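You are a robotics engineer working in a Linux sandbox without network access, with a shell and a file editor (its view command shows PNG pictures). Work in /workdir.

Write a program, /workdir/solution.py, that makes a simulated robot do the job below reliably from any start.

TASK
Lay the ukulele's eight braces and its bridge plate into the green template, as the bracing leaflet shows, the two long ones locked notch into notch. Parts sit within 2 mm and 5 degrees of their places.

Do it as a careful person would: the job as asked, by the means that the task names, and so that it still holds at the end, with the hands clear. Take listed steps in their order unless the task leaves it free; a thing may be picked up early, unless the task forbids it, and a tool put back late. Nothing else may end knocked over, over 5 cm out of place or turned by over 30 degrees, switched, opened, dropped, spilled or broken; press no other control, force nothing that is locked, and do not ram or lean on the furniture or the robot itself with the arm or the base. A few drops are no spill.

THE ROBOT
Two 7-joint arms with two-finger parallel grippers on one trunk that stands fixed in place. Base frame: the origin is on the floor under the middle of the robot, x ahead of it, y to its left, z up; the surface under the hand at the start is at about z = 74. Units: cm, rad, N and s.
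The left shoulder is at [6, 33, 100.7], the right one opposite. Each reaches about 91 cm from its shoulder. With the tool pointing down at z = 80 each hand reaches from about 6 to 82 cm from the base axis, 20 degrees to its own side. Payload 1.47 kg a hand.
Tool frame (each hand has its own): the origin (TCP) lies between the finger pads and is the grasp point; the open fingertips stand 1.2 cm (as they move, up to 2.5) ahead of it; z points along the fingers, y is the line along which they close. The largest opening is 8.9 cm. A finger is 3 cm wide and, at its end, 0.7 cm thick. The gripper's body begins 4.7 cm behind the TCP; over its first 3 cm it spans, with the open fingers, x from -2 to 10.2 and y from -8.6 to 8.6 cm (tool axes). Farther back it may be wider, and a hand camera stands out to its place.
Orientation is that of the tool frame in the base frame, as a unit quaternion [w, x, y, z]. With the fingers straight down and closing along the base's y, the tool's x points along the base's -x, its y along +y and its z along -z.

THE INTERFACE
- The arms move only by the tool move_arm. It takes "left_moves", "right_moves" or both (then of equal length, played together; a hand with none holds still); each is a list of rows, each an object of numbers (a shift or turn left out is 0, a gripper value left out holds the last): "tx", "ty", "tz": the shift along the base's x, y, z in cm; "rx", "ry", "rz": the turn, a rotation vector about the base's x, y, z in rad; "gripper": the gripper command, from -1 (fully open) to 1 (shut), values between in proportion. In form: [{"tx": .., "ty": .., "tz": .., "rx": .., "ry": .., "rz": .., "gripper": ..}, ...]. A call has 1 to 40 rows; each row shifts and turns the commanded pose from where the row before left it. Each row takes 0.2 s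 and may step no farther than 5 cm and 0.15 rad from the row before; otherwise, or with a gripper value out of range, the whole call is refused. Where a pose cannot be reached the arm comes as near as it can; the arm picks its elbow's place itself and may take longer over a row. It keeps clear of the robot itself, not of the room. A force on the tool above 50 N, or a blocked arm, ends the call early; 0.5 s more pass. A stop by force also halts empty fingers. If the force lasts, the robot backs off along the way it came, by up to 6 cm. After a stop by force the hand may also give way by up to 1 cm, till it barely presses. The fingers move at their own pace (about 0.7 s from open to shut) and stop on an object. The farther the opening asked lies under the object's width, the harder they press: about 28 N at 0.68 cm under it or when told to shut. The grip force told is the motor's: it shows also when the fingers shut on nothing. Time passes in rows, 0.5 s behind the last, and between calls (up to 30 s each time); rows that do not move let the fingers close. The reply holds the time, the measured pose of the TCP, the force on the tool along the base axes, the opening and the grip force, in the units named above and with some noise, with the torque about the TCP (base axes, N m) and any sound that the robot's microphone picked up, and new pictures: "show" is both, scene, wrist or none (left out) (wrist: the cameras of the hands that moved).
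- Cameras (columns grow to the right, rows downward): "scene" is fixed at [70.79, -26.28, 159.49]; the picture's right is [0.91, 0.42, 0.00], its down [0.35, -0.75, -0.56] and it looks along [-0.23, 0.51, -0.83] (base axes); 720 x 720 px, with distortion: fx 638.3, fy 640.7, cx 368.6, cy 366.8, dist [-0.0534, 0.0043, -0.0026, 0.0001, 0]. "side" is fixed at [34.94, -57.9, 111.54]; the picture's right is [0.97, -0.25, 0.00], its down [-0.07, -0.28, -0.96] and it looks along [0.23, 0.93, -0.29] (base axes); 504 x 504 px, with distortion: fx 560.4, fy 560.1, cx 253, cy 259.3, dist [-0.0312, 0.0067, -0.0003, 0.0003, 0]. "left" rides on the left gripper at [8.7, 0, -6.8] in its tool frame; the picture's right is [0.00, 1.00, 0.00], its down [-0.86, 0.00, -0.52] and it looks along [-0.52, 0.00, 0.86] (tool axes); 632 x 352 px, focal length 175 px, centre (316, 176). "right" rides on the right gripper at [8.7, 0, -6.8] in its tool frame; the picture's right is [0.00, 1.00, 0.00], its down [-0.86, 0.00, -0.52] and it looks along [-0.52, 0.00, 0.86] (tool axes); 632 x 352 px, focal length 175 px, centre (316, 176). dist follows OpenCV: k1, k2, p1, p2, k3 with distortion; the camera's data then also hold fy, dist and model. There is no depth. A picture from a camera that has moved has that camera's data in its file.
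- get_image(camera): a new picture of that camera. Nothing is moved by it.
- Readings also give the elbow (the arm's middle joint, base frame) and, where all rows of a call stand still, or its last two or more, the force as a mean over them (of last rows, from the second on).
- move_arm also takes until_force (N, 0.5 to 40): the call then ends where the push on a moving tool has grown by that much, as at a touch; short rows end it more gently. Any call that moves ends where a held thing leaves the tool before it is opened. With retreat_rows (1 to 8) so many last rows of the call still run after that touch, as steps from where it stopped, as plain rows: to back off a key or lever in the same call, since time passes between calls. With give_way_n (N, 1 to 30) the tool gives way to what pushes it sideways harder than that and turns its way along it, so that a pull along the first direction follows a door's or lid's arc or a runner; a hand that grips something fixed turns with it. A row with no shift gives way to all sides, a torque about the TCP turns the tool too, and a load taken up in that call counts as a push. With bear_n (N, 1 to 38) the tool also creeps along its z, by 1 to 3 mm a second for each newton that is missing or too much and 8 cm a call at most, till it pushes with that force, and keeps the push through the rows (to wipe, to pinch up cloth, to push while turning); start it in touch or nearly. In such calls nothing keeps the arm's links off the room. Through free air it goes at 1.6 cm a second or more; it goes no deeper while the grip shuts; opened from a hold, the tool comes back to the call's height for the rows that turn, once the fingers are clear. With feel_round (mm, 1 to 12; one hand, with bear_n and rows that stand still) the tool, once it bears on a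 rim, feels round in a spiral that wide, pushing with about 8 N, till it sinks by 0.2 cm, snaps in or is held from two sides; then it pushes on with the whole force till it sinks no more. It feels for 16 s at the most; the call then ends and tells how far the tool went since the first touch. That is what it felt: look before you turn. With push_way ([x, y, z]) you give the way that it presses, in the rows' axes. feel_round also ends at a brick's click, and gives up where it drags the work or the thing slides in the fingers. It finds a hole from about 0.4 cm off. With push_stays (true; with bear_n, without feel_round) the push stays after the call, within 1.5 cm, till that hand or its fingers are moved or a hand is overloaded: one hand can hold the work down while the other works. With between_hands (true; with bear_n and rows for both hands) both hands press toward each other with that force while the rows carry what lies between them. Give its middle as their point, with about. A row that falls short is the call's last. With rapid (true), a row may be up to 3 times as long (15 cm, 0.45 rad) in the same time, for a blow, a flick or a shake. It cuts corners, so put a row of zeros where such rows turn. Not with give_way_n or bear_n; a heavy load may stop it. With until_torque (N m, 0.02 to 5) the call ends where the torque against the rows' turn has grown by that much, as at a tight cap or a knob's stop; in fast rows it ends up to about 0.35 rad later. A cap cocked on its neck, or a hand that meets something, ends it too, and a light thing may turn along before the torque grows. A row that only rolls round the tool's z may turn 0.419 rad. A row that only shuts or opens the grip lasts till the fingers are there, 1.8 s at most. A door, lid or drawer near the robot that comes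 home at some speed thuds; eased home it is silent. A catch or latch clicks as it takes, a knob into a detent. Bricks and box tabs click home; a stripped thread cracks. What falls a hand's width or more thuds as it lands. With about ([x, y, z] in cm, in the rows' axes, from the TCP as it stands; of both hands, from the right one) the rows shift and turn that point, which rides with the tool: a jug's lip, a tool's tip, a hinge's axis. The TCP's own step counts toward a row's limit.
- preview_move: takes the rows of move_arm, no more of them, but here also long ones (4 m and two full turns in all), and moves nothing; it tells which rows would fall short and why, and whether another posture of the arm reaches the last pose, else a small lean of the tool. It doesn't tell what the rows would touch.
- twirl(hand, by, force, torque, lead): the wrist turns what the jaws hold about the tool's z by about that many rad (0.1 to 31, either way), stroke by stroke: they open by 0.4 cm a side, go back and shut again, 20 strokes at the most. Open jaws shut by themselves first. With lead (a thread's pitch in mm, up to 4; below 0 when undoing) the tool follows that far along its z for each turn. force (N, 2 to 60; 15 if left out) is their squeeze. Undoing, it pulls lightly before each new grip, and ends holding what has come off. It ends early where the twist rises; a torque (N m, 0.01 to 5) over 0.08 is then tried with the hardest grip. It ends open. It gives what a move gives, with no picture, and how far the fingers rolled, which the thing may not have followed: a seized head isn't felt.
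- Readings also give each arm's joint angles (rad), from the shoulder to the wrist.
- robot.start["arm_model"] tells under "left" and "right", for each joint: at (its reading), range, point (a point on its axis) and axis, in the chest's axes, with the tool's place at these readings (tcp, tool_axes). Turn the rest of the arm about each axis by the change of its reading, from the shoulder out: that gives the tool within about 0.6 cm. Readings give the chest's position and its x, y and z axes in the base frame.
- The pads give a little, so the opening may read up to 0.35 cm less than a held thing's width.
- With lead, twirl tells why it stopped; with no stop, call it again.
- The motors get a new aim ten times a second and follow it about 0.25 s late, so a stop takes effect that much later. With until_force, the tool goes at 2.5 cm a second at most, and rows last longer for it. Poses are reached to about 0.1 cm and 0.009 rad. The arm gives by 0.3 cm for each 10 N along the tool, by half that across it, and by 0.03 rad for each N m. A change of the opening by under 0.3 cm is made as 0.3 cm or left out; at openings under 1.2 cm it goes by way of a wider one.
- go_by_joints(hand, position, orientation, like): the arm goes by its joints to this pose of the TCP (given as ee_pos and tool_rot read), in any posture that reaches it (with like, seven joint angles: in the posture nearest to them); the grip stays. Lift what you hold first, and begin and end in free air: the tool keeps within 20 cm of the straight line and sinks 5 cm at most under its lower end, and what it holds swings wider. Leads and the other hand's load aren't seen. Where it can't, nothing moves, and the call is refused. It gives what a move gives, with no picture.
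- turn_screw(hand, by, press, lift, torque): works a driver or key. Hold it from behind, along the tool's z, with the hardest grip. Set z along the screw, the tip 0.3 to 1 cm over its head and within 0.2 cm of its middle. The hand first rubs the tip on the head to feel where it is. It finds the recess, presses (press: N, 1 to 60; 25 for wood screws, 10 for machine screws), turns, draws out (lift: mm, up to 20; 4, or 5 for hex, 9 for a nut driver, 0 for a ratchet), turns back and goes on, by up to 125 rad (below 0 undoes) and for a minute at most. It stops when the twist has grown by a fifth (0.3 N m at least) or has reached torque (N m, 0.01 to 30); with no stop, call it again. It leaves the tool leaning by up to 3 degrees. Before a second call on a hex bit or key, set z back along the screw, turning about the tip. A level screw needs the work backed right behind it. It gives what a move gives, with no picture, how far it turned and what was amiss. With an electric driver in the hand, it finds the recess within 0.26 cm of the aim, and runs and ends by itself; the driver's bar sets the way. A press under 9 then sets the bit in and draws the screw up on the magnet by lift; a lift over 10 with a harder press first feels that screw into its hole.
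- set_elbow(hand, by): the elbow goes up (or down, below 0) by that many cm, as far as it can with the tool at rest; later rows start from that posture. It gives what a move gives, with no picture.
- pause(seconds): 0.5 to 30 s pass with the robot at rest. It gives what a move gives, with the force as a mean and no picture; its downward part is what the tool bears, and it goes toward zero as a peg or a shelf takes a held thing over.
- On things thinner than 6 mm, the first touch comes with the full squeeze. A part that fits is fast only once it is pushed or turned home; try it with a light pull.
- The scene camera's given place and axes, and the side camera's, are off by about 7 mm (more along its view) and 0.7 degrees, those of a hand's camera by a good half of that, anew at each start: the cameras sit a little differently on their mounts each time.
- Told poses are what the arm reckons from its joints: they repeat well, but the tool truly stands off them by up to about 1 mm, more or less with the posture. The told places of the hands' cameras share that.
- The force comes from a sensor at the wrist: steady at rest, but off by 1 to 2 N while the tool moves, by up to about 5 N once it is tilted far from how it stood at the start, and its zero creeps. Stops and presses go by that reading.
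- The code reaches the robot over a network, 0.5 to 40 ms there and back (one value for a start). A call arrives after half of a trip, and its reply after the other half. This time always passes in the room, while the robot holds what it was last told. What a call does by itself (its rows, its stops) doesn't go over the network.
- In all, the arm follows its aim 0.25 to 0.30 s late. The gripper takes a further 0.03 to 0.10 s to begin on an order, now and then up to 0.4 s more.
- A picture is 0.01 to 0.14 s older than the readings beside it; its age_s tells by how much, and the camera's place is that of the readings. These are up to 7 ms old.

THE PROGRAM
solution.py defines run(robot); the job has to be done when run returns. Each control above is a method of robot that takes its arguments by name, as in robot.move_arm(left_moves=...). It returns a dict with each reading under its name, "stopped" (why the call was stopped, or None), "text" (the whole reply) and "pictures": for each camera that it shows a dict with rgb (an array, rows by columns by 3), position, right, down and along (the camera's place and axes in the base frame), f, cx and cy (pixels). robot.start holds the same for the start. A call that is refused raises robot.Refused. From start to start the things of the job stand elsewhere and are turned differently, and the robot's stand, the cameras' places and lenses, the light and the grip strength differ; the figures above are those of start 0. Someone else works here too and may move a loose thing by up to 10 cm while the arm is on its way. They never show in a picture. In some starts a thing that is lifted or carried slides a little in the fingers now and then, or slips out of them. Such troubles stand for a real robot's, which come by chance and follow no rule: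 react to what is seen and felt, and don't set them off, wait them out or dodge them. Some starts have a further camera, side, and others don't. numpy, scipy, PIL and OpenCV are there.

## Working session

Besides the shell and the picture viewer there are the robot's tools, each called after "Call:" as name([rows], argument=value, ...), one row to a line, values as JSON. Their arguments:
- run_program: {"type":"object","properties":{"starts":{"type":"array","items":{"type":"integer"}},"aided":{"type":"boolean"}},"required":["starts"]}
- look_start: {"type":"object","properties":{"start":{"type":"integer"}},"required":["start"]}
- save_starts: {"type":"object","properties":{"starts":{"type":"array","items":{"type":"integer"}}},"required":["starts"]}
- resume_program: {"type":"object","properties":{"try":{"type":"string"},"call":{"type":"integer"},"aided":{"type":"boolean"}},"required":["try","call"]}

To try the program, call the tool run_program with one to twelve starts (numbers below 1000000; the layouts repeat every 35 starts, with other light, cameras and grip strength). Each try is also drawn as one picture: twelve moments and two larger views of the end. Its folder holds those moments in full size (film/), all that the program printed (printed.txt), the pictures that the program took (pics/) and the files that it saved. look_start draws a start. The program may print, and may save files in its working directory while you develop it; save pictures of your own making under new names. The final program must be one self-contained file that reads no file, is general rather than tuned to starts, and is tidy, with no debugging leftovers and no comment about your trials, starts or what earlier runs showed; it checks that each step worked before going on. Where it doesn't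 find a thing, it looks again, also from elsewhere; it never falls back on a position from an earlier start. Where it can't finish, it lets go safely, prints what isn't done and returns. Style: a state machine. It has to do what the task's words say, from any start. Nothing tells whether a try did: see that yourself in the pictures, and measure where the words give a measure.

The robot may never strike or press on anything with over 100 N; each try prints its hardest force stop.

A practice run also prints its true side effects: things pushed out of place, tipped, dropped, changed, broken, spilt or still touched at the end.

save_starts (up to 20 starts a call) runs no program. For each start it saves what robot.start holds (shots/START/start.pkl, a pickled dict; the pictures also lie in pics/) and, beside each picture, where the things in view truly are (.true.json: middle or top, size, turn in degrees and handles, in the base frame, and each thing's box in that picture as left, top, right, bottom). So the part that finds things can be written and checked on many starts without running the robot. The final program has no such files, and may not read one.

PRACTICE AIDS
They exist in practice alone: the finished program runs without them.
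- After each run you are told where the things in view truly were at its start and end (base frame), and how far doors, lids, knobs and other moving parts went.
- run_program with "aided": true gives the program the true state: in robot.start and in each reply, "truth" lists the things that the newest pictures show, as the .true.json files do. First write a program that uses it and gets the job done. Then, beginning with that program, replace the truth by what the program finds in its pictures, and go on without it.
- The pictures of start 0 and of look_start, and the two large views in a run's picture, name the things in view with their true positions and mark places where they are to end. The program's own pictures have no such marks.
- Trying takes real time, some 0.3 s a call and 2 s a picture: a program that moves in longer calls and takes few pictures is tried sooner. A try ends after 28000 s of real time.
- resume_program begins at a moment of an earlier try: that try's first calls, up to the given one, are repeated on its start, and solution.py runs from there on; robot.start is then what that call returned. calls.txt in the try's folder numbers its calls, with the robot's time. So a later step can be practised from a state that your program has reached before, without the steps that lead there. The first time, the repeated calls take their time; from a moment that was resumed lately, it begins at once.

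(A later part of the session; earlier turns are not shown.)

```bash
cd /workdir; mkdir -p w; cat > w/mont.py <<'E'
import pickle,cv2,numpy as np,json
for k in range(4):
    ims=[]
    for s in range(k*9,min(35,k*9+9)):
        d=pickle.load(open(f'shots/{s}/start.pkl','rb'))
        im=d['pictures']['scene']['rgb'][:,:,::-1].copy()
        im=cv2.resize(im,(600,600),interpolation=cv2.INTER_AREA)
        cv2.putText(im,str(s),(10,30),0,1,(0,255,255),2)
        ims.append(im)
    while len(ims)<9: ims.append(np.zeros_like(ims[0]))
    cv2.imwrite(f'w/m{k}.png',np.vstack([np.hstack(ims[i*3:i*3+3]) for i in range(3)]))
for s in range(35):
    d=pickle.load(open(f'shots/{s}/start.pkl','rb'))
    th={}
    for c in d['pictures']:
        for t in json.load(open(f'shots/{s}/pics/000_{c}.true.json'))['things']:
            if 'centre' in t: th[(t['name'],tuple(t['centre']))]=t
    print(s,list(d['pictures']),d['left_ee_pos'],d['right_ee_pos'],d['chest position'],d['pictures']['scene']['position'])
    for k,t in th.items():
        if any(w in t['name'] for w in ['brace','bar','plate']):
            print('    ',t['name'],t['centre'],t['size'],t.get('yaw'),t.get('tilt'))
    print('   others',sorted(set(t['name'] for t in th.values() if not any(w in t['name'] for w in ['brace','bar','plate']))))
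E
python3 w/mont.py
```

```text
0 ['scene', 'right', 'left', 'side'] [45.88, 40.51, 102.3] [46.18, -2.36, 102.15] [-0.01, -0.0, 100.69] [ 70.79 -26.28 159.49]
     lower cross brace [50.7, 55.6, 74.7] [21.0, 0.7, 1.5] 7.0 0
     upper cross brace [69.0, 45.0, 74.7] [21.0, 0.7, 1.5] -3.0 0
     transverse bar [60.4, 49.0, 74.8] [15.8, 0.9, 1.6] 0.0 0
     neck brace [40.0, 49.5, 74.4] [10.4, 1.4, 0.8] -17.0 0
     long tone bar [55.4, -1.1, 74.6] [14.0, 0.6, 1.3] -124.0 0
     short tone bar [38.3, 18.7, 74.6] [10.0, 0.6, 1.2] 118.0 0
     finger brace [62.7, -5.4, 74.5] [3.6, 0.6, 1.0] 99.0 0
     finger brace [63.7, 1.9, 74.5] [3.6, 0.6, 1.0] 72.0 0
     bridge plate [68.6, -4.2, 75.0] [2.4, 10.8, 0.4] 2.0 0
     plate rest [68.6, -4.2, 74.4] [5.4, 4.0, 0.8] -88.0 0
   others ['white lead', 'white plug', 'yellow plug']
1 ['scene', 'right', 'left', 'side'] [40.74, 42.59, 109.14] [39.03, -2.53, 108.12] [-0.02, -0.01, 100.7] [ 30.77 -58.51 144.91]
     lower cross brace [66.9, 58.4, 74.7] [21.0, 0.7, 1.5] 2.0 0
     upper cross brace [60.4, 55.1, 74.7] [21.0, 0.7, 1.5] 3.0 0
     transverse bar [56.6, 51.8, 74.8] [15.8, 0.9, 1.6] -3.0 0
     neck brace [61.5, 47.5, 74.4] [10.4, 1.4, 0.8] -9.0 0
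     long tone bar [74.4, -10.1, 74.6] [14.0, 0.6, 1.3] 85.0 0
     short tone bar [36.6, 5.1, 74.6] [10.0, 0.6, 1.2] -138.0 0
     finger brace [36.3, 17.3, 74.5] [3.6, 0.6, 1.0] 21.0 0
     finger brace [47.0, -8.8, 74.5] [3.6, 0.6, 1.0] 41.0 0
     bridge plate [57.3, -6.6, 75.0] [2.4, 10.8, 0.4] -1.0 0
     plate rest [57.3, -6.6, 74.4] [5.4, 4.0, 0.8] -91.0 0
   others ['white lead', 'white plug']
2 ['scene', 'right', 'left', 'side'] [39.86, 41.9, 109.12] [46.23, 1.97, 108.16] [-0.01, 0.01, 100.71] [ 73.97 -51.23 144.37]
     lower cross brace [67.1, 59.0, 74.7] [21.0, 0.7, 1.5] 8.0 0
     upper cross brace [52.4, 55.0, 74.7] [21.0, 0.7, 1.5] 0.0 0
     transverse bar [60.4, 50.7, 74.8] [15.8, 0.9, 1.6] 3.0 0
     neck brace [50.6, 45.6, 74.4] [10.4, 1.4, 0.8] 11.0 0
     long tone bar [48.4, -0.3, 74.6] [14.0, 0.6, 1.3] -9.0 0
     short tone bar [55.9, -6.2, 74.6] [10.0, 0.6, 1.2] -167.0 0
     finger brace [57.5, 4.6, 74.5] [3.6, 0.6, 1.0] 12.0 0
     finger brace [73.6, -14.8, 74.5] [3.6, 0.6, 1.0] 53.0 0
     bridge plate [68.4, -0.5, 75.0] [2.4, 10.8, 0.4] -2.0 0
     plate rest [68.4, -0.5, 74.4] [5.4, 4.0, 0.8] -92.0 0
   others ['white lead', 'white plug']
3 ['scene', 'right', 'left', 'side'] [37.82, 37.7, 108.67] [46.09, -3.86, 98.65] [-0.02, 0.02, 100.68] [ 86.59 -26.37 155.56]
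     lower cross brace [60.6, 57.2, 74.7] [21.0, 0.7, 1.5] -2.0 0
     upper cross brace [59.8, 53.9, 74.7] [21.0, 0.7, 1.5] 3.0 0
     transverse bar [59.0, 47.2, 74.8] [15.8, 0.9, 1.6] -5.0 0
     neck brace [59.5, 61.0, 74.4] [10.4, 1.4, 0.8] 1.0 0
     long tone bar [38.6, 8.3, 74.6] [14.0, 0.6, 1.3] -92.0 0
     short tone bar [70.6, 1.4, 74.6] [10.0, 0.6, 1.2] 130.0 0
     finger brace [53.0, 1.1, 74.5] [3.6, 0.6, 1.0] 106.0 0
     finger brace [60.2, 2.4, 74.5] [3.6, 0.6, 1.0] 99.0 0
     bridge plate [64.5, -9.0, 75.0] [2.4, 10.8, 0.4] 0.0 0
     plate rest [64.5, -9.0, 74.4] [5.4, 4.0, 0.8] -90.0 0
   others ['white lead', 'white plug', 'yellow lead', 'yellow plug']
4 ['scene', 'right', 'left', 'side'] [37.28, 34.25, 109.13] [52.65, -1.04, 98.8] [-0.01, 0.01, 100.7] [ 72.04 -46.41 138.51]
     lower cross brace [57.7, 60.1, 74.7] [21.0, 0.7, 1.5] 0.0 0
     upper cross brace [60.3, 54.1, 74.7] [21.0, 0.7, 1.5] 0.0 0
     transverse bar [62.2, 50.0, 74.8] [15.8, 0.9, 1.6] -2.0 0
     neck brace [54.4, 45.9, 74.4] [10.4, 1.4, 0.8] 0.0 0
     long tone bar [50.9, 1.1, 74.6] [14.0, 0.6, 1.3] -20.0 0
     short tone bar [44.4, 20.7, 74.6] [10.0, 0.6, 1.2] 100.0 0
     finger brace [63.9, -2.2, 74.5] [3.6, 0.6, 1.0] 67.0 0
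     finger brace [52.3, -9.4, 74.5] [3.6, 0.6, 1.0] -100.0 0
     bridge plate [71.3, -2.8, 75.0] [2.4, 10.8, 0.4] -8.0 0
     plate rest [71.3, -2.8, 74.4] [5.4, 4.0, 0.8] -98.0 0
   others ['bracing leaflet', 'white lead', 'white plug', 'yellow plug']
5 ['scene', 'right', 'left', 'side'] [37.46, 35.39, 108.09] [46.28, -0.94, 99.6] [0.0, 0.0, 100.69] [ 80.68 -20.84 167.3 ]
     lower cross brace [68.6, 59.4, 74.7] [21.0, 0.7, 1.5] -10.0 0
     upper cross brace [62.9, 53.9, 74.7] [21.0, 0.7, 1.5] 1.0 0
     transverse bar [61.0, 50.6, 74.8] [15.8, 0.9, 1.6] 0.0 0
     neck brace [67.5, 46.4, 74.4] [10.4, 1.4, 0.8] -17.0 0
     long tone bar [38.3, 11.6, 74.6] [14.0, 0.6, 1.3] -3.0 0
     short tone bar [34.8, -6.0, 74.6] [10.0, 0.6, 1.2] 156.0 0
     finger brace [54.5, -2.2, 74.5] [3.6, 0.6, 1.0] -68.0 0
     finger brace [53.3, -8.3, 74.5] [3.6, 0.6, 1.0] -25.0 0
     bridge plate [72.9, -5.8, 75.0] [2.4, 10.8, 0.4] 31.0 0
     plate rest [72.9, -5.8, 74.4] [5.4, 4.0, 0.8] -59.0 0
   others ['white lead', 'white plug', 'yellow plug']
6 ['scene', 'right', 'left', 'side'] [46.05, 44.59, 103.06] [38.87, -4.93, 109.08] [-0.02, 0.01, 100.69] [ 17.7  -57.12 137.04]
     lower cross brace [77.2, 54.0, 74.7] [21.0, 0.7, 1.5] 4.0 0
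     upper cross brace [53.7, 53.6, 74.7] [21.0, 0.7, 1.5] 0.0 0
     transverse bar [60.8, 49.9, 74.8] [15.8, 0.9, 1.6] 1.0 0
     neck brace [56.3, 45.4, 74.4] [10.4, 1.4, 0.8] -11.0 0
     long tone bar [45.6, -14.5, 74.6] [14.0, 0.6, 1.3] -11.0 0
     short tone bar [87.7, -7.5, 74.6] [10.0, 0.6, 1.2] -96.0 0
     finger brace [41.7, 7.7, 74.5] [3.6, 0.6, 1.0] 103.0 0
     finger brace [49.3, -1.9, 74.5] [3.6, 0.6, 1.0] -66.0 0
     bridge plate [65.5, -8.4, 75.0] [2.4, 10.8, 0.4] -26.0 0
     plate rest [65.5, -8.4, 74.4] [5.4, 4.0, 0.8] -116.0 0
   others ['white lead', 'white plug']
7 ['scene', 'right', 'left', 'side'] [36.08, 48.89, 102.76] [46.3, -0.74, 106.55] [0.0, 0.0, 100.72] [ 78.21 -69.12 167.87]
     lower cross brace [65.0, 62.6, 74.7] [21.0, 0.7, 1.5] 179.0 0
     upper cross brace [52.0, 59.6, 74.7] [21.0, 0.7, 1.5] 180.0 0
     transverse bar [40.5, 43.8, 74.8] [15.8, 0.9, 1.6] 37.0 0
     neck brace [58.7, 52.6, 74.4] [10.4, 1.4, 0.8] -27.0 0
     long tone bar [38.8, 8.6, 74.6] [14.0, 0.6, 1.3] -27.0 0
     short tone bar [74.0, -0.3, 74.6] [10.0, 0.6, 1.2] 140.0 0
     finger brace [49.4, 7.8, 74.5] [3.6, 0.6, 1.0] 108.0 0
     finger brace [51.3, 2.9, 74.5] [3.6, 0.6, 1.0] 158.0 0
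     bridge plate [64.9, 3.9, 75.0] [2.4, 10.8, 0.4] -3.0 0
     plate rest [64.9, 3.9, 74.4] [5.4, 4.0, 0.8] -93.0 0
   others ['white lead', 'white plug', 'yellow plug']
8 ['scene', 'right', 'left', 'side'] [41.6, 40.77, 108.31] [46.28, -1.03, 101.61] [0.0, 0.02, 100.71] [ 69.15 -34.77 159.29]
     lower cross brace [49.8, 57.5, 74.7] [21.0, 0.7, 1.5] -2.0 0
     upper cross brace [63.7, 53.9, 74.7] [21.0, 0.7, 1.5] -2.0 0
     transverse bar [60.9, 50.5, 74.8] [15.8, 0.9, 1.6] -1.0 0
     neck brace [67.0, 45.4, 74.4] [10.4, 1.4, 0.8] -1.0 0
     long tone bar [70.0, -2.3, 74.6] [14.0, 0.6, 1.3] -89.0 0
     short tone bar [53.5, -2.8, 74.6] [10.0, 0.6, 1.2] -166.0 0
     finger brace [63.1, 0.0, 74.5] [3.6, 0.6, 1.0] -34.0 0
     finger brace [57.4, 4.5, 74.5] [3.6, 0.6, 1.0] -11.0 0
     bridge plate [64.4, -9.4, 75.0] [2.4, 10.8, 0.4] -22.0 0
     plate rest [64.4, -9.4, 74.4] [5.4, 4.0, 0.8] -112.0 0
   others ['white lead', 'white plug', 'yellow plug']
9 ['scene', 'right', 'left', 'side'] [43.58, 32.47, 102.56] [45.78, -6.67, 99.7] [0.0, 0.0, 100.71] [ 75.82 -53.22 138.54]
     lower cross brace [70.9, 61.2, 74.7] [21.0, 0.7, 1.5] -176.0 0
     upper cross brace [60.5, 54.1, 74.7] [21.0, 0.7, 1.5] -4.0 0
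     transverse bar [58.1, 50.5, 74.8] [15.8, 0.9, 1.6] -4.0 0
     neck brace [59.8, 46.2, 74.4] [10.4, 1.4, 0.8] -10.0 0
     long tone bar [40.2, 0.4, 74.6] [14.0, 0.6, 1.3] 94.0 0
     short tone bar [64.6, -4.4, 74.6] [10.0, 0.6, 1.2] -87.0 0
     finger brace [55.5, -9.8, 74.5] [3.6, 0.6, 1.0] 42.0 0
     finger brace [74.9, -2.1, 74.5] [3.6, 0.6, 1.0] 169.0 0
     bridge plate [80.9, -2.8, 75.0] [2.4, 10.8, 0.4] -13.0 0
     plate rest [80.9, -2.8, 74.4] [5.4, 4.0, 0.8] -103.0 0
   others ['white lead', 'white plug', 'yellow lead', 'yellow plug']
10 ['scene', 'right', 'left', 'side'] [42.38, 32.51, 102.14] [46.34, -0.73, 103.2] [-0.01, -0.0, 100.69] [ 82.98 -34.73 151.43]
     lower cross brace [59.9, 59.1, 74.7] [21.0, 0.7, 1.5] -6.0 0
     upper cross brace [63.2, 54.8, 74.7] [21.0, 0.7, 1.5] 5.0 0
     transverse bar [59.5, 50.7, 74.8] [15.8, 0.9, 1.6] -1.0 0
     neck brace [56.6, 46.5, 74.4] [10.4, 1.4, 0.8] -5.0 0
     long tone bar [45.8, 2.5, 74.6] [14.0, 0.6, 1.3] 14.0 0
     short tone bar [46.0, 23.4, 74.6] [10.0, 0.6, 1.2] -84.0 0
     finger brace [65.7, 2.5, 74.5] [3.6, 0.6, 1.0] 29.0 0
     finger brace [74.9, 4.1, 74.5] [3.6, 0.6, 1.0] -173.0 0
     bridge plate [68.5, -7.8, 75.0] [2.4, 10.8, 0.4] 2.0 0
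     plate rest [68.5, -7.8, 74.4] [5.4, 4.0, 0.8] -88.0 0
   others ['white lead', 'white plug', 'yellow plug']
11 ['scene', 'right', 'left', 'side'] [45.84, 43.32, 103.03] [46.2, 2.52, 108.51] [0.01, 0.01, 100.7] [ 84.6  -35.48 192.66]
     lower cross brace [67.1, 62.8, 74.7] [21.0, 0.7, 1.5] 0.0 0
     upper cross brace [62.3, 59.2, 74.7] [21.0, 0.7, 1.5] -4.0 0
     transverse bar [53.8, 55.1, 74.8] [15.8, 0.9, 1.6] 3.0 0
     neck brace [60.6, 65.9, 74.4] [10.4, 1.4, 0.8] -174.0 0
     long tone bar [55.4, 7.7, 74.6] [14.0, 0.6, 1.3] 16.0 0
     short tone bar [41.9, 3.3, 74.6] [10.0, 0.6, 1.2] -131.0 0
     finger brace [56.3, -6.9, 74.5] [3.6, 0.6, 1.0] 134.0 0
     finger brace [44.8, 28.8, 74.5] [3.6, 0.6, 1.0] 161.0 0
     bridge plate [69.0, 2.7, 75.0] [2.4, 10.8, 0.4] 28.0 0
     plate rest [69.0, 2.7, 74.4] [5.4, 4.0, 0.8] -62.0 0
   others ['white lead', 'white plug']
12 ['scene', 'right', 'left', 'side'] [50.09, 43.43, 103.38] [38.51, -7.19, 107.21] [-0.0, -0.01, 100.7] [ 24.12 -80.24 153.55]
     lower cross brace [64.2, 59.5, 74.7] [21.0, 0.7, 1.5] 3.0 0
     upper cross brace [64.4, 54.9, 74.7] [21.0, 0.7, 1.5] -7.0 0
     transverse bar [60.5, 50.4, 74.8] [15.8, 0.9, 1.6] -2.0 0
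     neck brace [56.4, 46.4, 74.4] [10.4, 1.4, 0.8] 8.0 0
     long tone bar [49.7, -10.5, 74.6] [14.0, 0.6, 1.3] -175.0 0
     short tone bar [43.1, 7.4, 74.6] [10.0, 0.6, 1.2] 130.0 0
     finger brace [75.3, -7.1, 74.5] [3.6, 0.6, 1.0] 25.0 0
     finger brace [65.9, -9.3, 74.5] [3.6, 0.6, 1.0] -13.0 0
     bridge plate [57.6, -1.2, 75.0] [2.4, 10.8, 0.4] -29.0 0
     plate rest [57.6, -1.2, 74.4] [5.4, 4.0, 0.8] -119.0 0
   others ['bracing leaflet', 'white lead', 'white plug', 'yellow plug']
13 ['scene', 'right', 'left', 'side'] [37.66, 39.59, 106.19] [39.03, -3.19, 107.42] [-0.0, 0.01, 100.71] [ 67.81 -33.44 152.77]
     lower cross brace [59.5, 66.3, 74.7] [21.0, 0.7, 1.5] 179.0 0
     upper cross brace [67.0, 60.2, 74.7] [21.0, 0.7, 1.5] 11.0 0
     transverse bar [61.2, 55.1, 74.8] [15.8, 0.9, 1.6] 2.0 0
     neck brace [63.3, 50.1, 74.4] [10.4, 1.4, 0.8] -2.0 0
     long tone bar [58.3, 5.6, 74.6] [14.0, 0.6, 1.3] 23.0 0
     short tone bar [48.1, -2.9, 74.6] [10.0, 0.6, 1.2] -172.0 0
     finger brace [64.3, -2.9, 74.5] [3.6, 0.6, 1.0] 126.0 0
     finger brace [37.5, 25.3, 74.5] [3.6, 0.6, 1.0] -44.0 0
     bridge plate [69.7, -2.0, 75.0] [2.4, 10.8, 0.4] 10.0 0
   others ['white lead', 'white plug', 'yellow plug']
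14 ['scene', 'right', 'left', 'side'] [44.42, 46.41, 105.62] [45.92, -5.6, 101.48] [-0.01, 0.0, 100.71] [ 75.05 -38.82 153.31]
     lower cross brace [59.1, 59.0, 74.7] [21.0, 0.7, 1.5] -2.0 0
     upper cross brace [65.3, 54.6, 74.7] [21.0, 0.7, 1.5] 4.0 0
     transverse bar [57.7, 50.6, 74.8] [15.8, 0.9, 1.6] -2.0 0
     neck brace [66.7, 46.2, 74.4] [10.4, 1.4, 0.8] 165.0 0
     long tone bar [50.4, -3.3, 74.6] [14.0, 0.6, 1.3] -161.0 0
     short tone bar [44.8, -8.9, 74.6] [10.0, 0.6, 1.2] 9.0 0
     finger brace [65.8, -6.1, 74.5] [3.6, 0.6, 1.0] -36.0 0
     finger brace [65.2, -10.4, 74.5] [3.6, 0.6, 1.0] 142.0 0
     bridge plate [74.7, -4.8, 75.0] [2.4, 10.8, 0.4] 30.0 0
     plate rest [74.7, -4.8, 74.4] [5.4, 4.0, 0.8] -60.0 0
   others ['white lead', 'white plug', 'yellow lead', 'yellow plug']
15 ['scene', 'right', 'left', 'side'] [38.48, 33.29, 109.16] [46.23, -2.49, 104.5] [-0.01, -0.01, 100.68] [ 59.32 -47.78 151.63]
     lower cross brace [66.3, 58.8, 74.7] [21.0, 0.7, 1.5] 11.0 0
     upper cross brace [59.6, 54.1, 74.7] [21.0, 0.7, 1.5] 3.0 0
     transverse bar [58.0, 50.5, 74.8] [15.8, 0.9, 1.6] -4.0 0
     neck brace [67.5, 45.5, 74.4] [10.4, 1.4, 0.8] 13.0 0
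     long tone bar [37.8, 4.5, 74.6] [14.0, 0.6, 1.3] 104.0 0
     short tone bar [44.7, 4.9, 74.6] [10.0, 0.6, 1.2] 116.0 0
     finger brace [72.1, 0.4, 74.5] [3.6, 0.6, 1.0] -64.0 0
     finger brace [77.5, -7.9, 74.5] [3.6, 0.6, 1.0] -45.0 0
     bridge plate [63.6, -2.2, 75.0] [2.4, 10.8, 0.4] 28.0 0
     plate rest [63.6, -2.2, 74.4] [5.4, 4.0, 0.8] -62.0 0
   others ['white lead', 'white plug', 'yellow plug']
16 ['scene', 'right', 'left', 'side'] [44.21, 46.42, 104.28] [46.19, 1.63, 100.66] [0.01, 0.0, 100.71] [ 58.48 -57.53 187.15]
     lower cross brace [54.7, 60.5, 74.7] [21.0, 0.7, 1.5] -3.0 0
     upper cross brace [60.4, 54.7, 74.7] [21.0, 0.7, 1.5] -2.0 0
     transverse bar [57.4, 49.1, 74.8] [15.8, 0.9, 1.6] -2.0 0
     neck brace [72.9, 47.1, 74.4] [10.4, 1.4, 0.8] -145.0 0
     long tone bar [66.5, 4.2, 74.6] [14.0, 0.6, 1.3] 174.0 0
     short tone bar [56.9, -3.8, 74.6] [10.0, 0.6, 1.2] -96.0 0
     finger brace [40.3, 5.5, 74.5] [3.6, 0.6, 1.0] -5.0 0
     finger brace [47.1, -0.8, 74.5] [3.6, 0.6, 1.0] -41.0 0
     bridge plate [69.2, -6.0, 75.0] [2.4, 10.8, 0.4] 10.0 0
     plate rest [69.2, -6.0, 74.4] [5.4, 4.0, 0.8] -80.0 0
   others ['white lead', 'white plug', 'yellow plug']
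17 ['scene', 'right', 'left', 'side'] [41.3, 34.73, 107.74] [46.22, 2.14, 106.74] [-0.01, 0.01, 100.7] [ 74.72 -67.41 178.89]
     lower cross brace [58.8, 61.3, 74.7] [21.0, 0.7, 1.5] 2.0 0
     upper cross brace [53.0, 54.5, 74.7] [21.0, 0.7, 1.5] 3.0 0
     transverse bar [60.9, 51.4, 74.8] [15.8, 0.9, 1.6] 0.0 0
     neck brace [40.3, 41.2, 74.4] [10.4, 1.4, 0.8] 179.0 0
     long tone bar [38.3, 3.0, 74.6] [14.0, 0.6, 1.3] -163.0 0
     short tone bar [75.3, -6.6, 74.6] [10.0, 0.6, 1.2] 82.0 0
     finger brace [38.5, -4.8, 74.5] [3.6, 0.6, 1.0] 33.0 0
     finger brace [58.7, -13.1, 74.5] [3.6, 0.6, 1.0] -105.0 0
     bridge plate [62.1, -2.9, 75.0] [2.4, 10.8, 0.4] 5.0 0
     plate rest [62.1, -2.9, 74.4] [5.4, 4.0, 0.8] -85.0 0
   others ['white lead', 'white plug']
18 ['scene', 'right', 'left', 'side'] [40.16, 36.94, 108.43] [45.24, -9.71, 100.15] [-0.0, -0.02, 100.69] [ 24.72 -49.8  186.63]
     lower cross brace [67.3, 59.1, 74.7] [21.0, 0.7, 1.5] -2.0 0
     upper cross brace [61.9, 53.8, 74.7] [21.0, 0.7, 1.5] 2.0 0
     transverse bar [70.7, 49.6, 74.8] [15.8, 0.9, 1.6] -5.0 0
     neck brace [41.0, 41.2, 74.4] [10.4, 1.4, 0.8] -46.0 0
     long tone bar [65.1, -8.0, 74.6] [14.0, 0.6, 1.3] 81.0 0
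     short tone bar [50.4, -3.3, 74.6] [10.0, 0.6, 1.2] 12.0 0
     finger brace [58.0, -12.7, 74.5] [3.6, 0.6, 1.0] -179.0 0
     finger brace [83.2, -5.8, 74.5] [3.6, 0.6, 1.0] -131.0 0
     bridge plate [72.6, 0.8, 75.0] [2.4, 10.8, 0.4] -14.0 0
     plate rest [72.6, 0.8, 74.4] [5.4, 4.0, 0.8] -104.0 0
   others ['white lead', 'white plug', 'yellow lead', 'yellow plug']
19 ['scene', 'right', 'left', 'side'] [42.53, 41.3, 104.71] [46.3, 0.64, 99.01] [0.0, 0.01, 100.69] [ 83.36 -55.52 184.59]
     lower cross brace [49.5, 57.7, 74.7] [21.0, 0.7, 1.5] -177.0 0
     upper cross brace [62.9, 53.6, 74.7] [21.0, 0.7, 1.5] 7.0 0
     transverse bar [61.2, 46.9, 74.8] [15.8, 0.9, 1.6] -10.0 0
     neck brace [75.9, 60.5, 74.4] [10.4, 1.4, 0.8] 168.0 0
     long tone bar [42.8, 6.9, 74.6] [14.0, 0.6, 1.3] 151.0 0
     short tone bar [39.3, -7.3, 74.6] [10.0, 0.6, 1.2] -29.0 0
     finger brace [54.9, 1.2, 74.5] [3.6, 0.6, 1.0] -113.0 0
     finger brace [44.5, 1.0, 74.5] [3.6, 0.6, 1.0] -174.0 0
     bridge plate [69.4, -4.1, 75.0] [2.4, 10.8, 0.4] -19.0 0
     plate rest [69.4, -4.1, 74.4] [5.4, 4.0, 0.8] -109.0 0
   others ['white lead', 'white plug', 'yellow plug']
20 ['scene', 'right', 'left', 'side'] [37.6, 37.89, 107.62] [52.19, -4.22, 102.66] [0.01, 0.0, 100.69] [ 81.41 -45.48 147.9 ]
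     lower cross brace [58.9, 58.2, 74.7] [21.0, 0.7, 1.5] -4.0 0
     upper cross brace [60.0, 54.3, 74.7] [21.0, 0.7, 1.5] -3.0 0
     transverse bar [58.3, 51.3, 74.8] [15.8, 0.9, 1.6] 0.0 0
     neck brace [54.6, 45.4, 74.4] [10.4, 1.4, 0.8] -12.0 0
     long tone bar [45.3, 24.2, 74.6] [14.0, 0.6, 1.3] 106.0 0
     short tone bar [82.9, -4.6, 74.6] [10.0, 0.6, 1.2] -155.0 0
     finger brace [55.5, -7.7, 74.5] [3.6, 0.6, 1.0] -122.0 0
     finger brace [64.9, 3.0, 74.5] [3.6, 0.6, 1.0] 9.0 0
     bridge plate [64.8, -8.0, 75.0] [2.4, 10.8, 0.4] 34.0 0
     plate rest [64.8, -8.0, 74.4] [5.4, 4.0, 0.8] -56.0 0
   others ['white lead', 'white plug', 'yellow plug']
21 ['scene', 'right', 'left', 'side'] [43.31, 41.2, 102.73] [39.02, -3.0, 105.69] [0.02, -0.01, 100.7] [ 81.14 -35.34 150.81]
     lower cross brace [60.9, 65.0, 74.7] [21.0, 0.7, 1.5] -10.0 0
     upper cross brace [56.5, 59.5, 74.7] [21.0, 0.7, 1.5] -2.0 0
     transverse bar [60.0, 55.2, 74.8] [15.8, 0.9, 1.6] 1.0 0
     neck brace [54.3, 50.3, 74.4] [10.4, 1.4, 0.8] -4.0 0
     long tone bar [45.7, -2.2, 74.6] [14.0, 0.6, 1.3] -14.0 0
     short tone bar [43.7, 10.9, 74.6] [10.0, 0.6, 1.2] 38.0 0
     finger brace [69.4, 7.0, 74.5] [3.6, 0.6, 1.0] -10.0 0
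     finger brace [54.9, 0.2, 74.5] [3.6, 0.6, 1.0] 102.0 0
     bridge plate [73.7, -1.1, 75.0] [2.4, 10.8, 0.4] 37.0 0
   others ['white lead', 'white plug', 'yellow plug']
22 ['scene', 'right', 'left', 'side'] [44.05, 46.54, 99.17] [39.0, -4.04, 106.92] [0.0, 0.01, 100.69] [ 27.62 -52.47 138.04]
     lower cross brace [50.5, 58.2, 74.7] [21.0, 0.7, 1.5] -175.0 0
     upper cross brace [60.1, 54.2, 74.7] [21.0, 0.7, 1.5] 1.0 0
     transverse bar [76.7, 50.7, 74.8] [15.8, 0.9, 1.6] 1.0 0
     neck brace [60.5, 49.7, 74.4] [10.4, 1.4, 0.8] -165.0 0
     long tone bar [57.6, 2.1, 74.6] [14.0, 0.6, 1.3] 11.0 0
     short tone bar [79.2, -3.5, 74.6] [10.0, 0.6, 1.2] 117.0 0
     finger brace [41.8, 7.1, 74.5] [3.6, 0.6, 1.0] 179.0 0
     finger brace [52.6, -7.7, 74.5] [3.6, 0.6, 1.0] 133.0 0
     bridge plate [63.7, -7.3, 75.0] [2.4, 10.8, 0.4] -9.0 0
     plate rest [63.7, -7.3, 74.4] [5.4, 4.0, 0.8] -99.0 0
   others ['white lead', 'white plug', 'yellow plug']
23 ['scene', 'right', 'left', 'side'] [44.93, 42.74, 102.61] [46.21, -2.27, 105.54] [0.0, 0.01, 100.71] [ 61.39 -41.93 152.39]
     lower cross brace [60.3, 60.9, 74.7] [21.0, 0.7, 1.5] -2.0 0
     upper cross brace [60.7, 55.4, 74.7] [21.0, 0.7, 1.5] -2.0 0
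     transverse bar [56.9, 49.9, 74.8] [15.8, 0.9, 1.6] 1.0 0
     neck brace [52.2, 46.4, 74.4] [10.4, 1.4, 0.8] 2.0 0
     long tone bar [52.4, -3.4, 74.6] [14.0, 0.6, 1.3] -84.0 0
     short tone bar [58.7, -5.6, 74.6] [10.0, 0.6, 1.2] 124.0 0
     finger brace [59.5, 3.4, 74.5] [3.6, 0.6, 1.0] -32.0 0
     finger brace [55.0, -14.7, 74.5] [3.6, 0.6, 1.0] -157.0 0
     bridge plate [70.2, -2.1, 75.0] [2.4, 10.8, 0.4] -8.0 0
     plate rest [70.2, -2.1, 74.4] [5.4, 4.0, 0.8] -98.0 0
   others ['white lead', 'white plug', 'yellow plug']
24 ['scene', 'right', 'left', 'side'] [39.72, 35.91, 103.81] [49.77, -2.59, 106.49] [-0.01, 0.01, 100.7] [ 28.   -51.29 137.69]
     lower cross brace [46.6, 59.3, 74.7] [21.0, 0.7, 1.5] -6.0 0
     upper cross brace [56.8, 53.7, 74.7] [21.0, 0.7, 1.5] 3.0 0
     transverse bar [67.2, 50.4, 74.8] [15.8, 0.9, 1.6] 1.0 0
     neck brace [67.3, 46.0, 74.4] [10.4, 1.4, 0.8] 4.0 0
     long tone bar [39.7, 4.8, 74.6] [14.0, 0.6, 1.3] -91.0 0
     short tone bar [44.8, 5.3, 74.6] [10.0, 0.6, 1.2] -72.0 0
     finger brace [66.8, -9.7, 74.5] [3.6, 0.6, 1.0] -123.0 0
     finger brace [56.3, 0.0, 74.5] [3.6, 0.6, 1.0] 26.0 0
     bridge plate [66.0, -0.5, 75.0] [2.4, 10.8, 0.4] 24.0 0
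     plate rest [66.0, -0.5, 74.4] [5.4, 4.0, 0.8] -66.0 0
   others ['white lead', 'white plug', 'yellow plug']
25 ['scene', 'right', 'left', 'side'] [42.81, 31.92, 101.24] [46.06, -4.66, 99.6] [-0.02, 0.0, 100.68] [ 82.27 -39.73 144.38]
     lower cross brace [63.2, 52.2, 74.7] [21.0, 0.7, 1.5] 1.0 0
     upper cross brace [56.2, 55.3, 74.7] [21.0, 0.7, 1.5] 3.0 0
     transverse bar [57.4, 49.5, 74.8] [15.8, 0.9, 1.6] -179.0 0
     neck brace [52.8, 46.0, 74.4] [10.4, 1.4, 0.8] -179.0 0
     long tone bar [35.8, 10.1, 74.6] [14.0, 0.6, 1.3] 153.0 0
     short tone bar [53.7, -1.3, 74.6] [10.0, 0.6, 1.2] 4.0 0
     finger brace [56.4, -10.9, 74.5] [3.6, 0.6, 1.0] -8.0 0
     finger brace [39.9, 24.4, 74.5] [3.6, 0.6, 1.0] -51.0 0
     bridge plate [65.2, -4.9, 75.0] [2.4, 10.8, 0.4] -7.0 0
     plate rest [65.2, -4.9, 74.4] [5.4, 4.0, 0.8] -97.0 0
   others ['white lead', 'white plug', 'yellow lead', 'yellow plug']
26 ['scene', 'right', 'left', 'side'] [37.32, 27.28, 107.95] [45.94, -5.48, 98.99] [0.01, 0.02, 100.71] [ 84.53 -50.5  187.26]
     lower cross brace [59.6, 60.3, 74.7] [21.0, 0.7, 1.5] 5.0 0
     upper cross brace [60.6, 54.9, 74.7] [21.0, 0.7, 1.5] -10.0 0
     transverse bar [65.9, 48.3, 74.8] [15.8, 0.9, 1.6] 6.0 0
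     neck brace [40.7, 41.3, 74.4] [10.4, 1.4, 0.8] -26.0 0
     long tone bar [61.5, 3.2, 74.6] [14.0, 0.6, 1.3] 7.0 0
     short tone bar [63.6, -6.3, 74.6] [10.0, 0.6, 1.2] -113.0 0
     finger brace [70.9, -0.9, 74.5] [3.6, 0.6, 1.0] 169.0 0
     finger brace [43.9, 0.7, 74.5] [3.6, 0.6, 1.0] -5.0 0
     bridge plate [70.8, -8.5, 75.0] [2.4, 10.8, 0.4] 9.0 0
     plate rest [70.8, -8.5, 74.4] [5.4, 4.0, 0.8] -81.0 0
   others ['white lead', 'white plug', 'yellow lead', 'yellow plug']
27 ['scene', 'right', 'left', 'side'] [36.97, 37.39, 107.44] [46.09, 3.7, 101.37] [0.01, -0.0, 100.7] [ 77.41 -40.46 142.82]
     lower cross brace [57.8, 64.8, 74.7] [21.0, 0.7, 1.5] 11.0 0
     upper cross brace [57.0, 60.1, 74.7] [21.0, 0.7, 1.5] -1.0 0
     transverse bar [64.9, 55.4, 74.8] [15.8, 0.9, 1.6] -7.0 0
     neck brace [48.4, 52.5, 74.4] [10.4, 1.4, 0.8] -30.0 0
     long tone bar [57.9, -4.2, 74.6] [14.0, 0.6, 1.3] -109.0 0
     short tone bar [50.2, 6.7, 74.6] [10.0, 0.6, 1.2] 17.0 0
     finger brace [41.3, 29.2, 74.5] [3.6, 0.6, 1.0] -83.0 0
     finger brace [81.8, 3.6, 74.5] [3.6, 0.6, 1.0] 87.0 0
     bridge plate [67.2, -1.7, 75.0] [2.4, 10.8, 0.4] 18.0 0
     plate rest [67.2, -1.7, 74.4] [5.4, 4.0, 0.8] -72.0 0
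   others ['white lead', 'white plug', 'yellow plug']
28 ['scene', 'right', 'left', 'side'] [44.26, 39.59, 102.2] [38.97, -4.25, 108.0] [-0.0, -0.0, 100.7] [ 73.27 -50.25 145.8 ]
     lower cross brace [61.5, 58.0, 74.7] [21.0, 0.7, 1.5] 0.0 0
     upper cross brace [68.2, 60.9, 74.7] [21.0, 0.7, 1.5] 2.0 0
     transverse bar [50.4, 52.4, 74.8] [15.8, 0.9, 1.6] 169.0 0
     neck brace [66.5, 49.1, 74.4] [10.4, 1.4, 0.8] 14.0 0
     long tone bar [53.9, -9.1, 74.6] [14.0, 0.6, 1.3] -75.0 0
     short tone bar [65.3, -12.9, 74.6] [10.0, 0.6, 1.2] 172.0 0
     finger brace [72.6, -9.2, 74.5] [3.6, 0.6, 1.0] -102.0 0
     finger brace [53.8, 1.0, 74.5] [3.6, 0.6, 1.0] 13.0 0
     bridge plate [68.5, 0.2, 75.0] [2.4, 10.8, 0.4] -31.0 0
   others ['white lead', 'white plug', 'yellow plug']
29 ['scene', 'right', 'left', 'side'] [37.87, 40.57, 106.99] [38.97, -3.93, 107.77] [-0.01, -0.01, 100.69] [ 16.3  -51.57 190.63]
     lower cross brace [60.0, 60.0, 74.7] [21.0, 0.7, 1.5] -175.0 0
     upper cross brace [61.4, 55.5, 74.7] [21.0, 0.7, 1.5] 1.0 0
     transverse bar [64.9, 51.5, 74.8] [15.8, 0.9, 1.6] 3.0 0
     neck brace [66.5, 47.3, 74.4] [10.4, 1.4, 0.8] -12.0 0
     long tone bar [41.3, -1.0, 74.6] [14.0, 0.6, 1.3] 88.0 0
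     short tone bar [61.5, -0.1, 74.6] [10.0, 0.6, 1.2] -80.0 0
     finger brace [55.4, 3.4, 74.5] [3.6, 0.6, 1.0] -104.0 0
     finger brace [52.5, -3.3, 74.5] [3.6, 0.6, 1.0] -103.0 0
     bridge plate [70.7, -7.0, 75.0] [2.4, 10.8, 0.4] -20.0 0
   others ['white lead', 'white plug', 'yellow plug']
30 ['scene', 'right', 'left', 'side'] [44.46, 46.16, 99.64] [46.2, 2.26, 100.64] [0.0, -0.01, 100.68] [ 68.04 -92.67 202.57]
     lower cross brace [60.8, 64.7, 74.7] [21.0, 0.7, 1.5] -10.0 0
     upper cross brace [73.1, 60.3, 74.7] [21.0, 0.7, 1.5] 0.0 0
     transverse bar [55.8, 57.5, 74.8] [15.8, 0.9, 1.6] -3.0 0
     neck brace [67.6, 50.4, 74.4] [10.4, 1.4, 0.8] -14.0 0
     long tone bar [76.9, 18.3, 74.6] [14.0, 0.6, 1.3] -90.0 0
     short tone bar [58.4, 4.6, 74.6] [10.0, 0.6, 1.2] -61.0 0
     finger brace [51.2, 2.9, 74.5] [3.6, 0.6, 1.0] 18.0 0
     finger brace [62.7, -8.3, 74.5] [3.6, 0.6, 1.0] 16.0 0
     bridge plate [73.5, 1.4, 75.0] [2.4, 10.8, 0.4] -29.0 0
     plate rest [73.5, 1.4, 74.4] [5.4, 4.0, 0.8] -119.0 0
   others ['white lead', 'white plug', 'yellow plug']
31 ['scene', 'right', 'left', 'side'] [40.12, 42.08, 107.62] [46.16, 2.99, 102.01] [-0.01, -0.0, 100.71] [ 84.63 -24.74 160.09]
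     lower cross brace [64.6, 60.4, 74.7] [21.0, 0.7, 1.5] -1.0 0
     upper cross brace [58.8, 54.0, 74.7] [21.0, 0.7, 1.5] -2.0 0
     transverse bar [53.6, 45.9, 74.8] [15.8, 0.9, 1.6] 17.0 0
     neck brace [41.5, 31.3, 74.4] [10.4, 1.4, 0.8] -72.0 0
     long tone bar [39.1, 18.3, 74.6] [14.0, 0.6, 1.3] -33.0 0
     short tone bar [69.2, -8.0, 74.6] [10.0, 0.6, 1.2] -179.0 0
     finger brace [78.7, -4.0, 74.5] [3.6, 0.6, 1.0] -171.0 0
     finger brace [43.5, -5.1, 74.5] [3.6, 0.6, 1.0] 33.0 0
     bridge plate [60.0, -0.8, 75.0] [2.4, 10.8, 0.4] 12.0 0
     plate rest [60.0, -0.8, 74.4] [5.4, 4.0, 0.8] -78.0 0
   others ['white lead', 'white plug', 'yellow plug']
32 ['scene', 'right', 'left', 'side'] [43.56, 42.94, 101.41] [38.94, -3.72, 106.86] [0.01, -0.02, 100.7] [ 35.51 -45.09 137.09]
     lower cross brace [60.6, 63.7, 74.7] [21.0, 0.7, 1.5] 8.0 0
     upper cross brace [64.9, 59.7, 74.7] [21.0, 0.7, 1.5] 2.0 0
     transverse bar [50.9, 52.4, 74.8] [15.8, 0.9, 1.6] -23.0 0
     neck brace [47.0, 22.4, 74.4] [10.4, 1.4, 0.8] -88.0 0
     long tone bar [49.4, -4.4, 74.6] [14.0, 0.6, 1.3] -7.0 0
     short tone bar [52.5, 7.4, 74.6] [10.0, 0.6, 1.2] 24.0 0
     finger brace [61.9, -2.1, 74.5] [3.6, 0.6, 1.0] 1.0 0
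     finger brace [53.3, 1.3, 74.5] [3.6, 0.6, 1.0] -81.0 0
     bridge plate [71.4, 0.6, 75.0] [2.4, 10.8, 0.4] -5.0 0
   others ['white lead', 'white plug', 'yellow plug']
33 ['scene', 'right', 'left', 'side'] [42.19, 48.27, 101.88] [46.21, 2.34, 105.46] [-0.01, 0.01, 100.71] [ 79.33 -69.41 220.57]
     lower cross brace [55.2, 64.6, 74.7] [21.0, 0.7, 1.5] -1.0 0
     upper cross brace [60.2, 59.5, 74.7] [21.0, 0.7, 1.5] 5.0 0
     transverse bar [48.6, 55.4, 74.8] [15.8, 0.9, 1.6] 0.0 0
     neck brace [65.4, 52.2, 74.4] [10.4, 1.4, 0.8] 144.0 0
     long tone bar [56.1, -8.9, 74.6] [14.0, 0.6, 1.3] -17.0 0
     short tone bar [39.2, 22.9, 74.6] [10.0, 0.6, 1.2] -64.0 0
     finger brace [45.1, 11.2, 74.5] [3.6, 0.6, 1.0] 123.0 0
     finger brace [67.4, 4.8, 74.5] [3.6, 0.6, 1.0] -96.0 0
     bridge plate [60.4, 4.4, 75.0] [2.4, 10.8, 0.4] -6.0 0
     plate rest [60.4, 4.4, 74.4] [5.4, 4.0, 0.8] -96.0 0
   others ['white lead', 'white plug', 'yellow plug']
34 ['scene', 'right', 'left', 'side'] [36.17, 28.83, 109.09] [38.87, -4.72, 108.29] [0.01, 0.0, 100.7] [ 27.99 -49.39 143.94]
     lower cross brace [47.6, 58.1, 74.7] [21.0, 0.7, 1.5] -179.0 0
     upper cross brace [55.8, 54.2, 74.7] [21.0, 0.7, 1.5] -2.0 0
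     transverse bar [60.5, 50.3, 74.8] [15.8, 0.9, 1.6] -178.0 0
     neck brace [60.1, 46.4, 74.4] [10.4, 1.4, 0.8] 8.0 0
     long tone bar [53.2, 2.6, 74.6] [14.0, 0.6, 1.3] -11.0 0
     short tone bar [69.7, 3.6, 74.6] [10.0, 0.6, 1.2] -13.0 0
     finger brace [70.3, -14.3, 74.5] [3.6, 0.6, 1.0] -32.0 0
     finger brace [39.7, -2.9, 74.5] [3.6, 0.6, 1.0] 158.0 0
     bridge plate [63.1, -7.3, 75.0] [2.4, 10.8, 0.4] 8.0 0
     plate rest [63.1, -7.3, 74.4] [5.4, 4.0, 0.8] -82.0 0
   others ['white lead', 'white plug', 'yellow plug']
```

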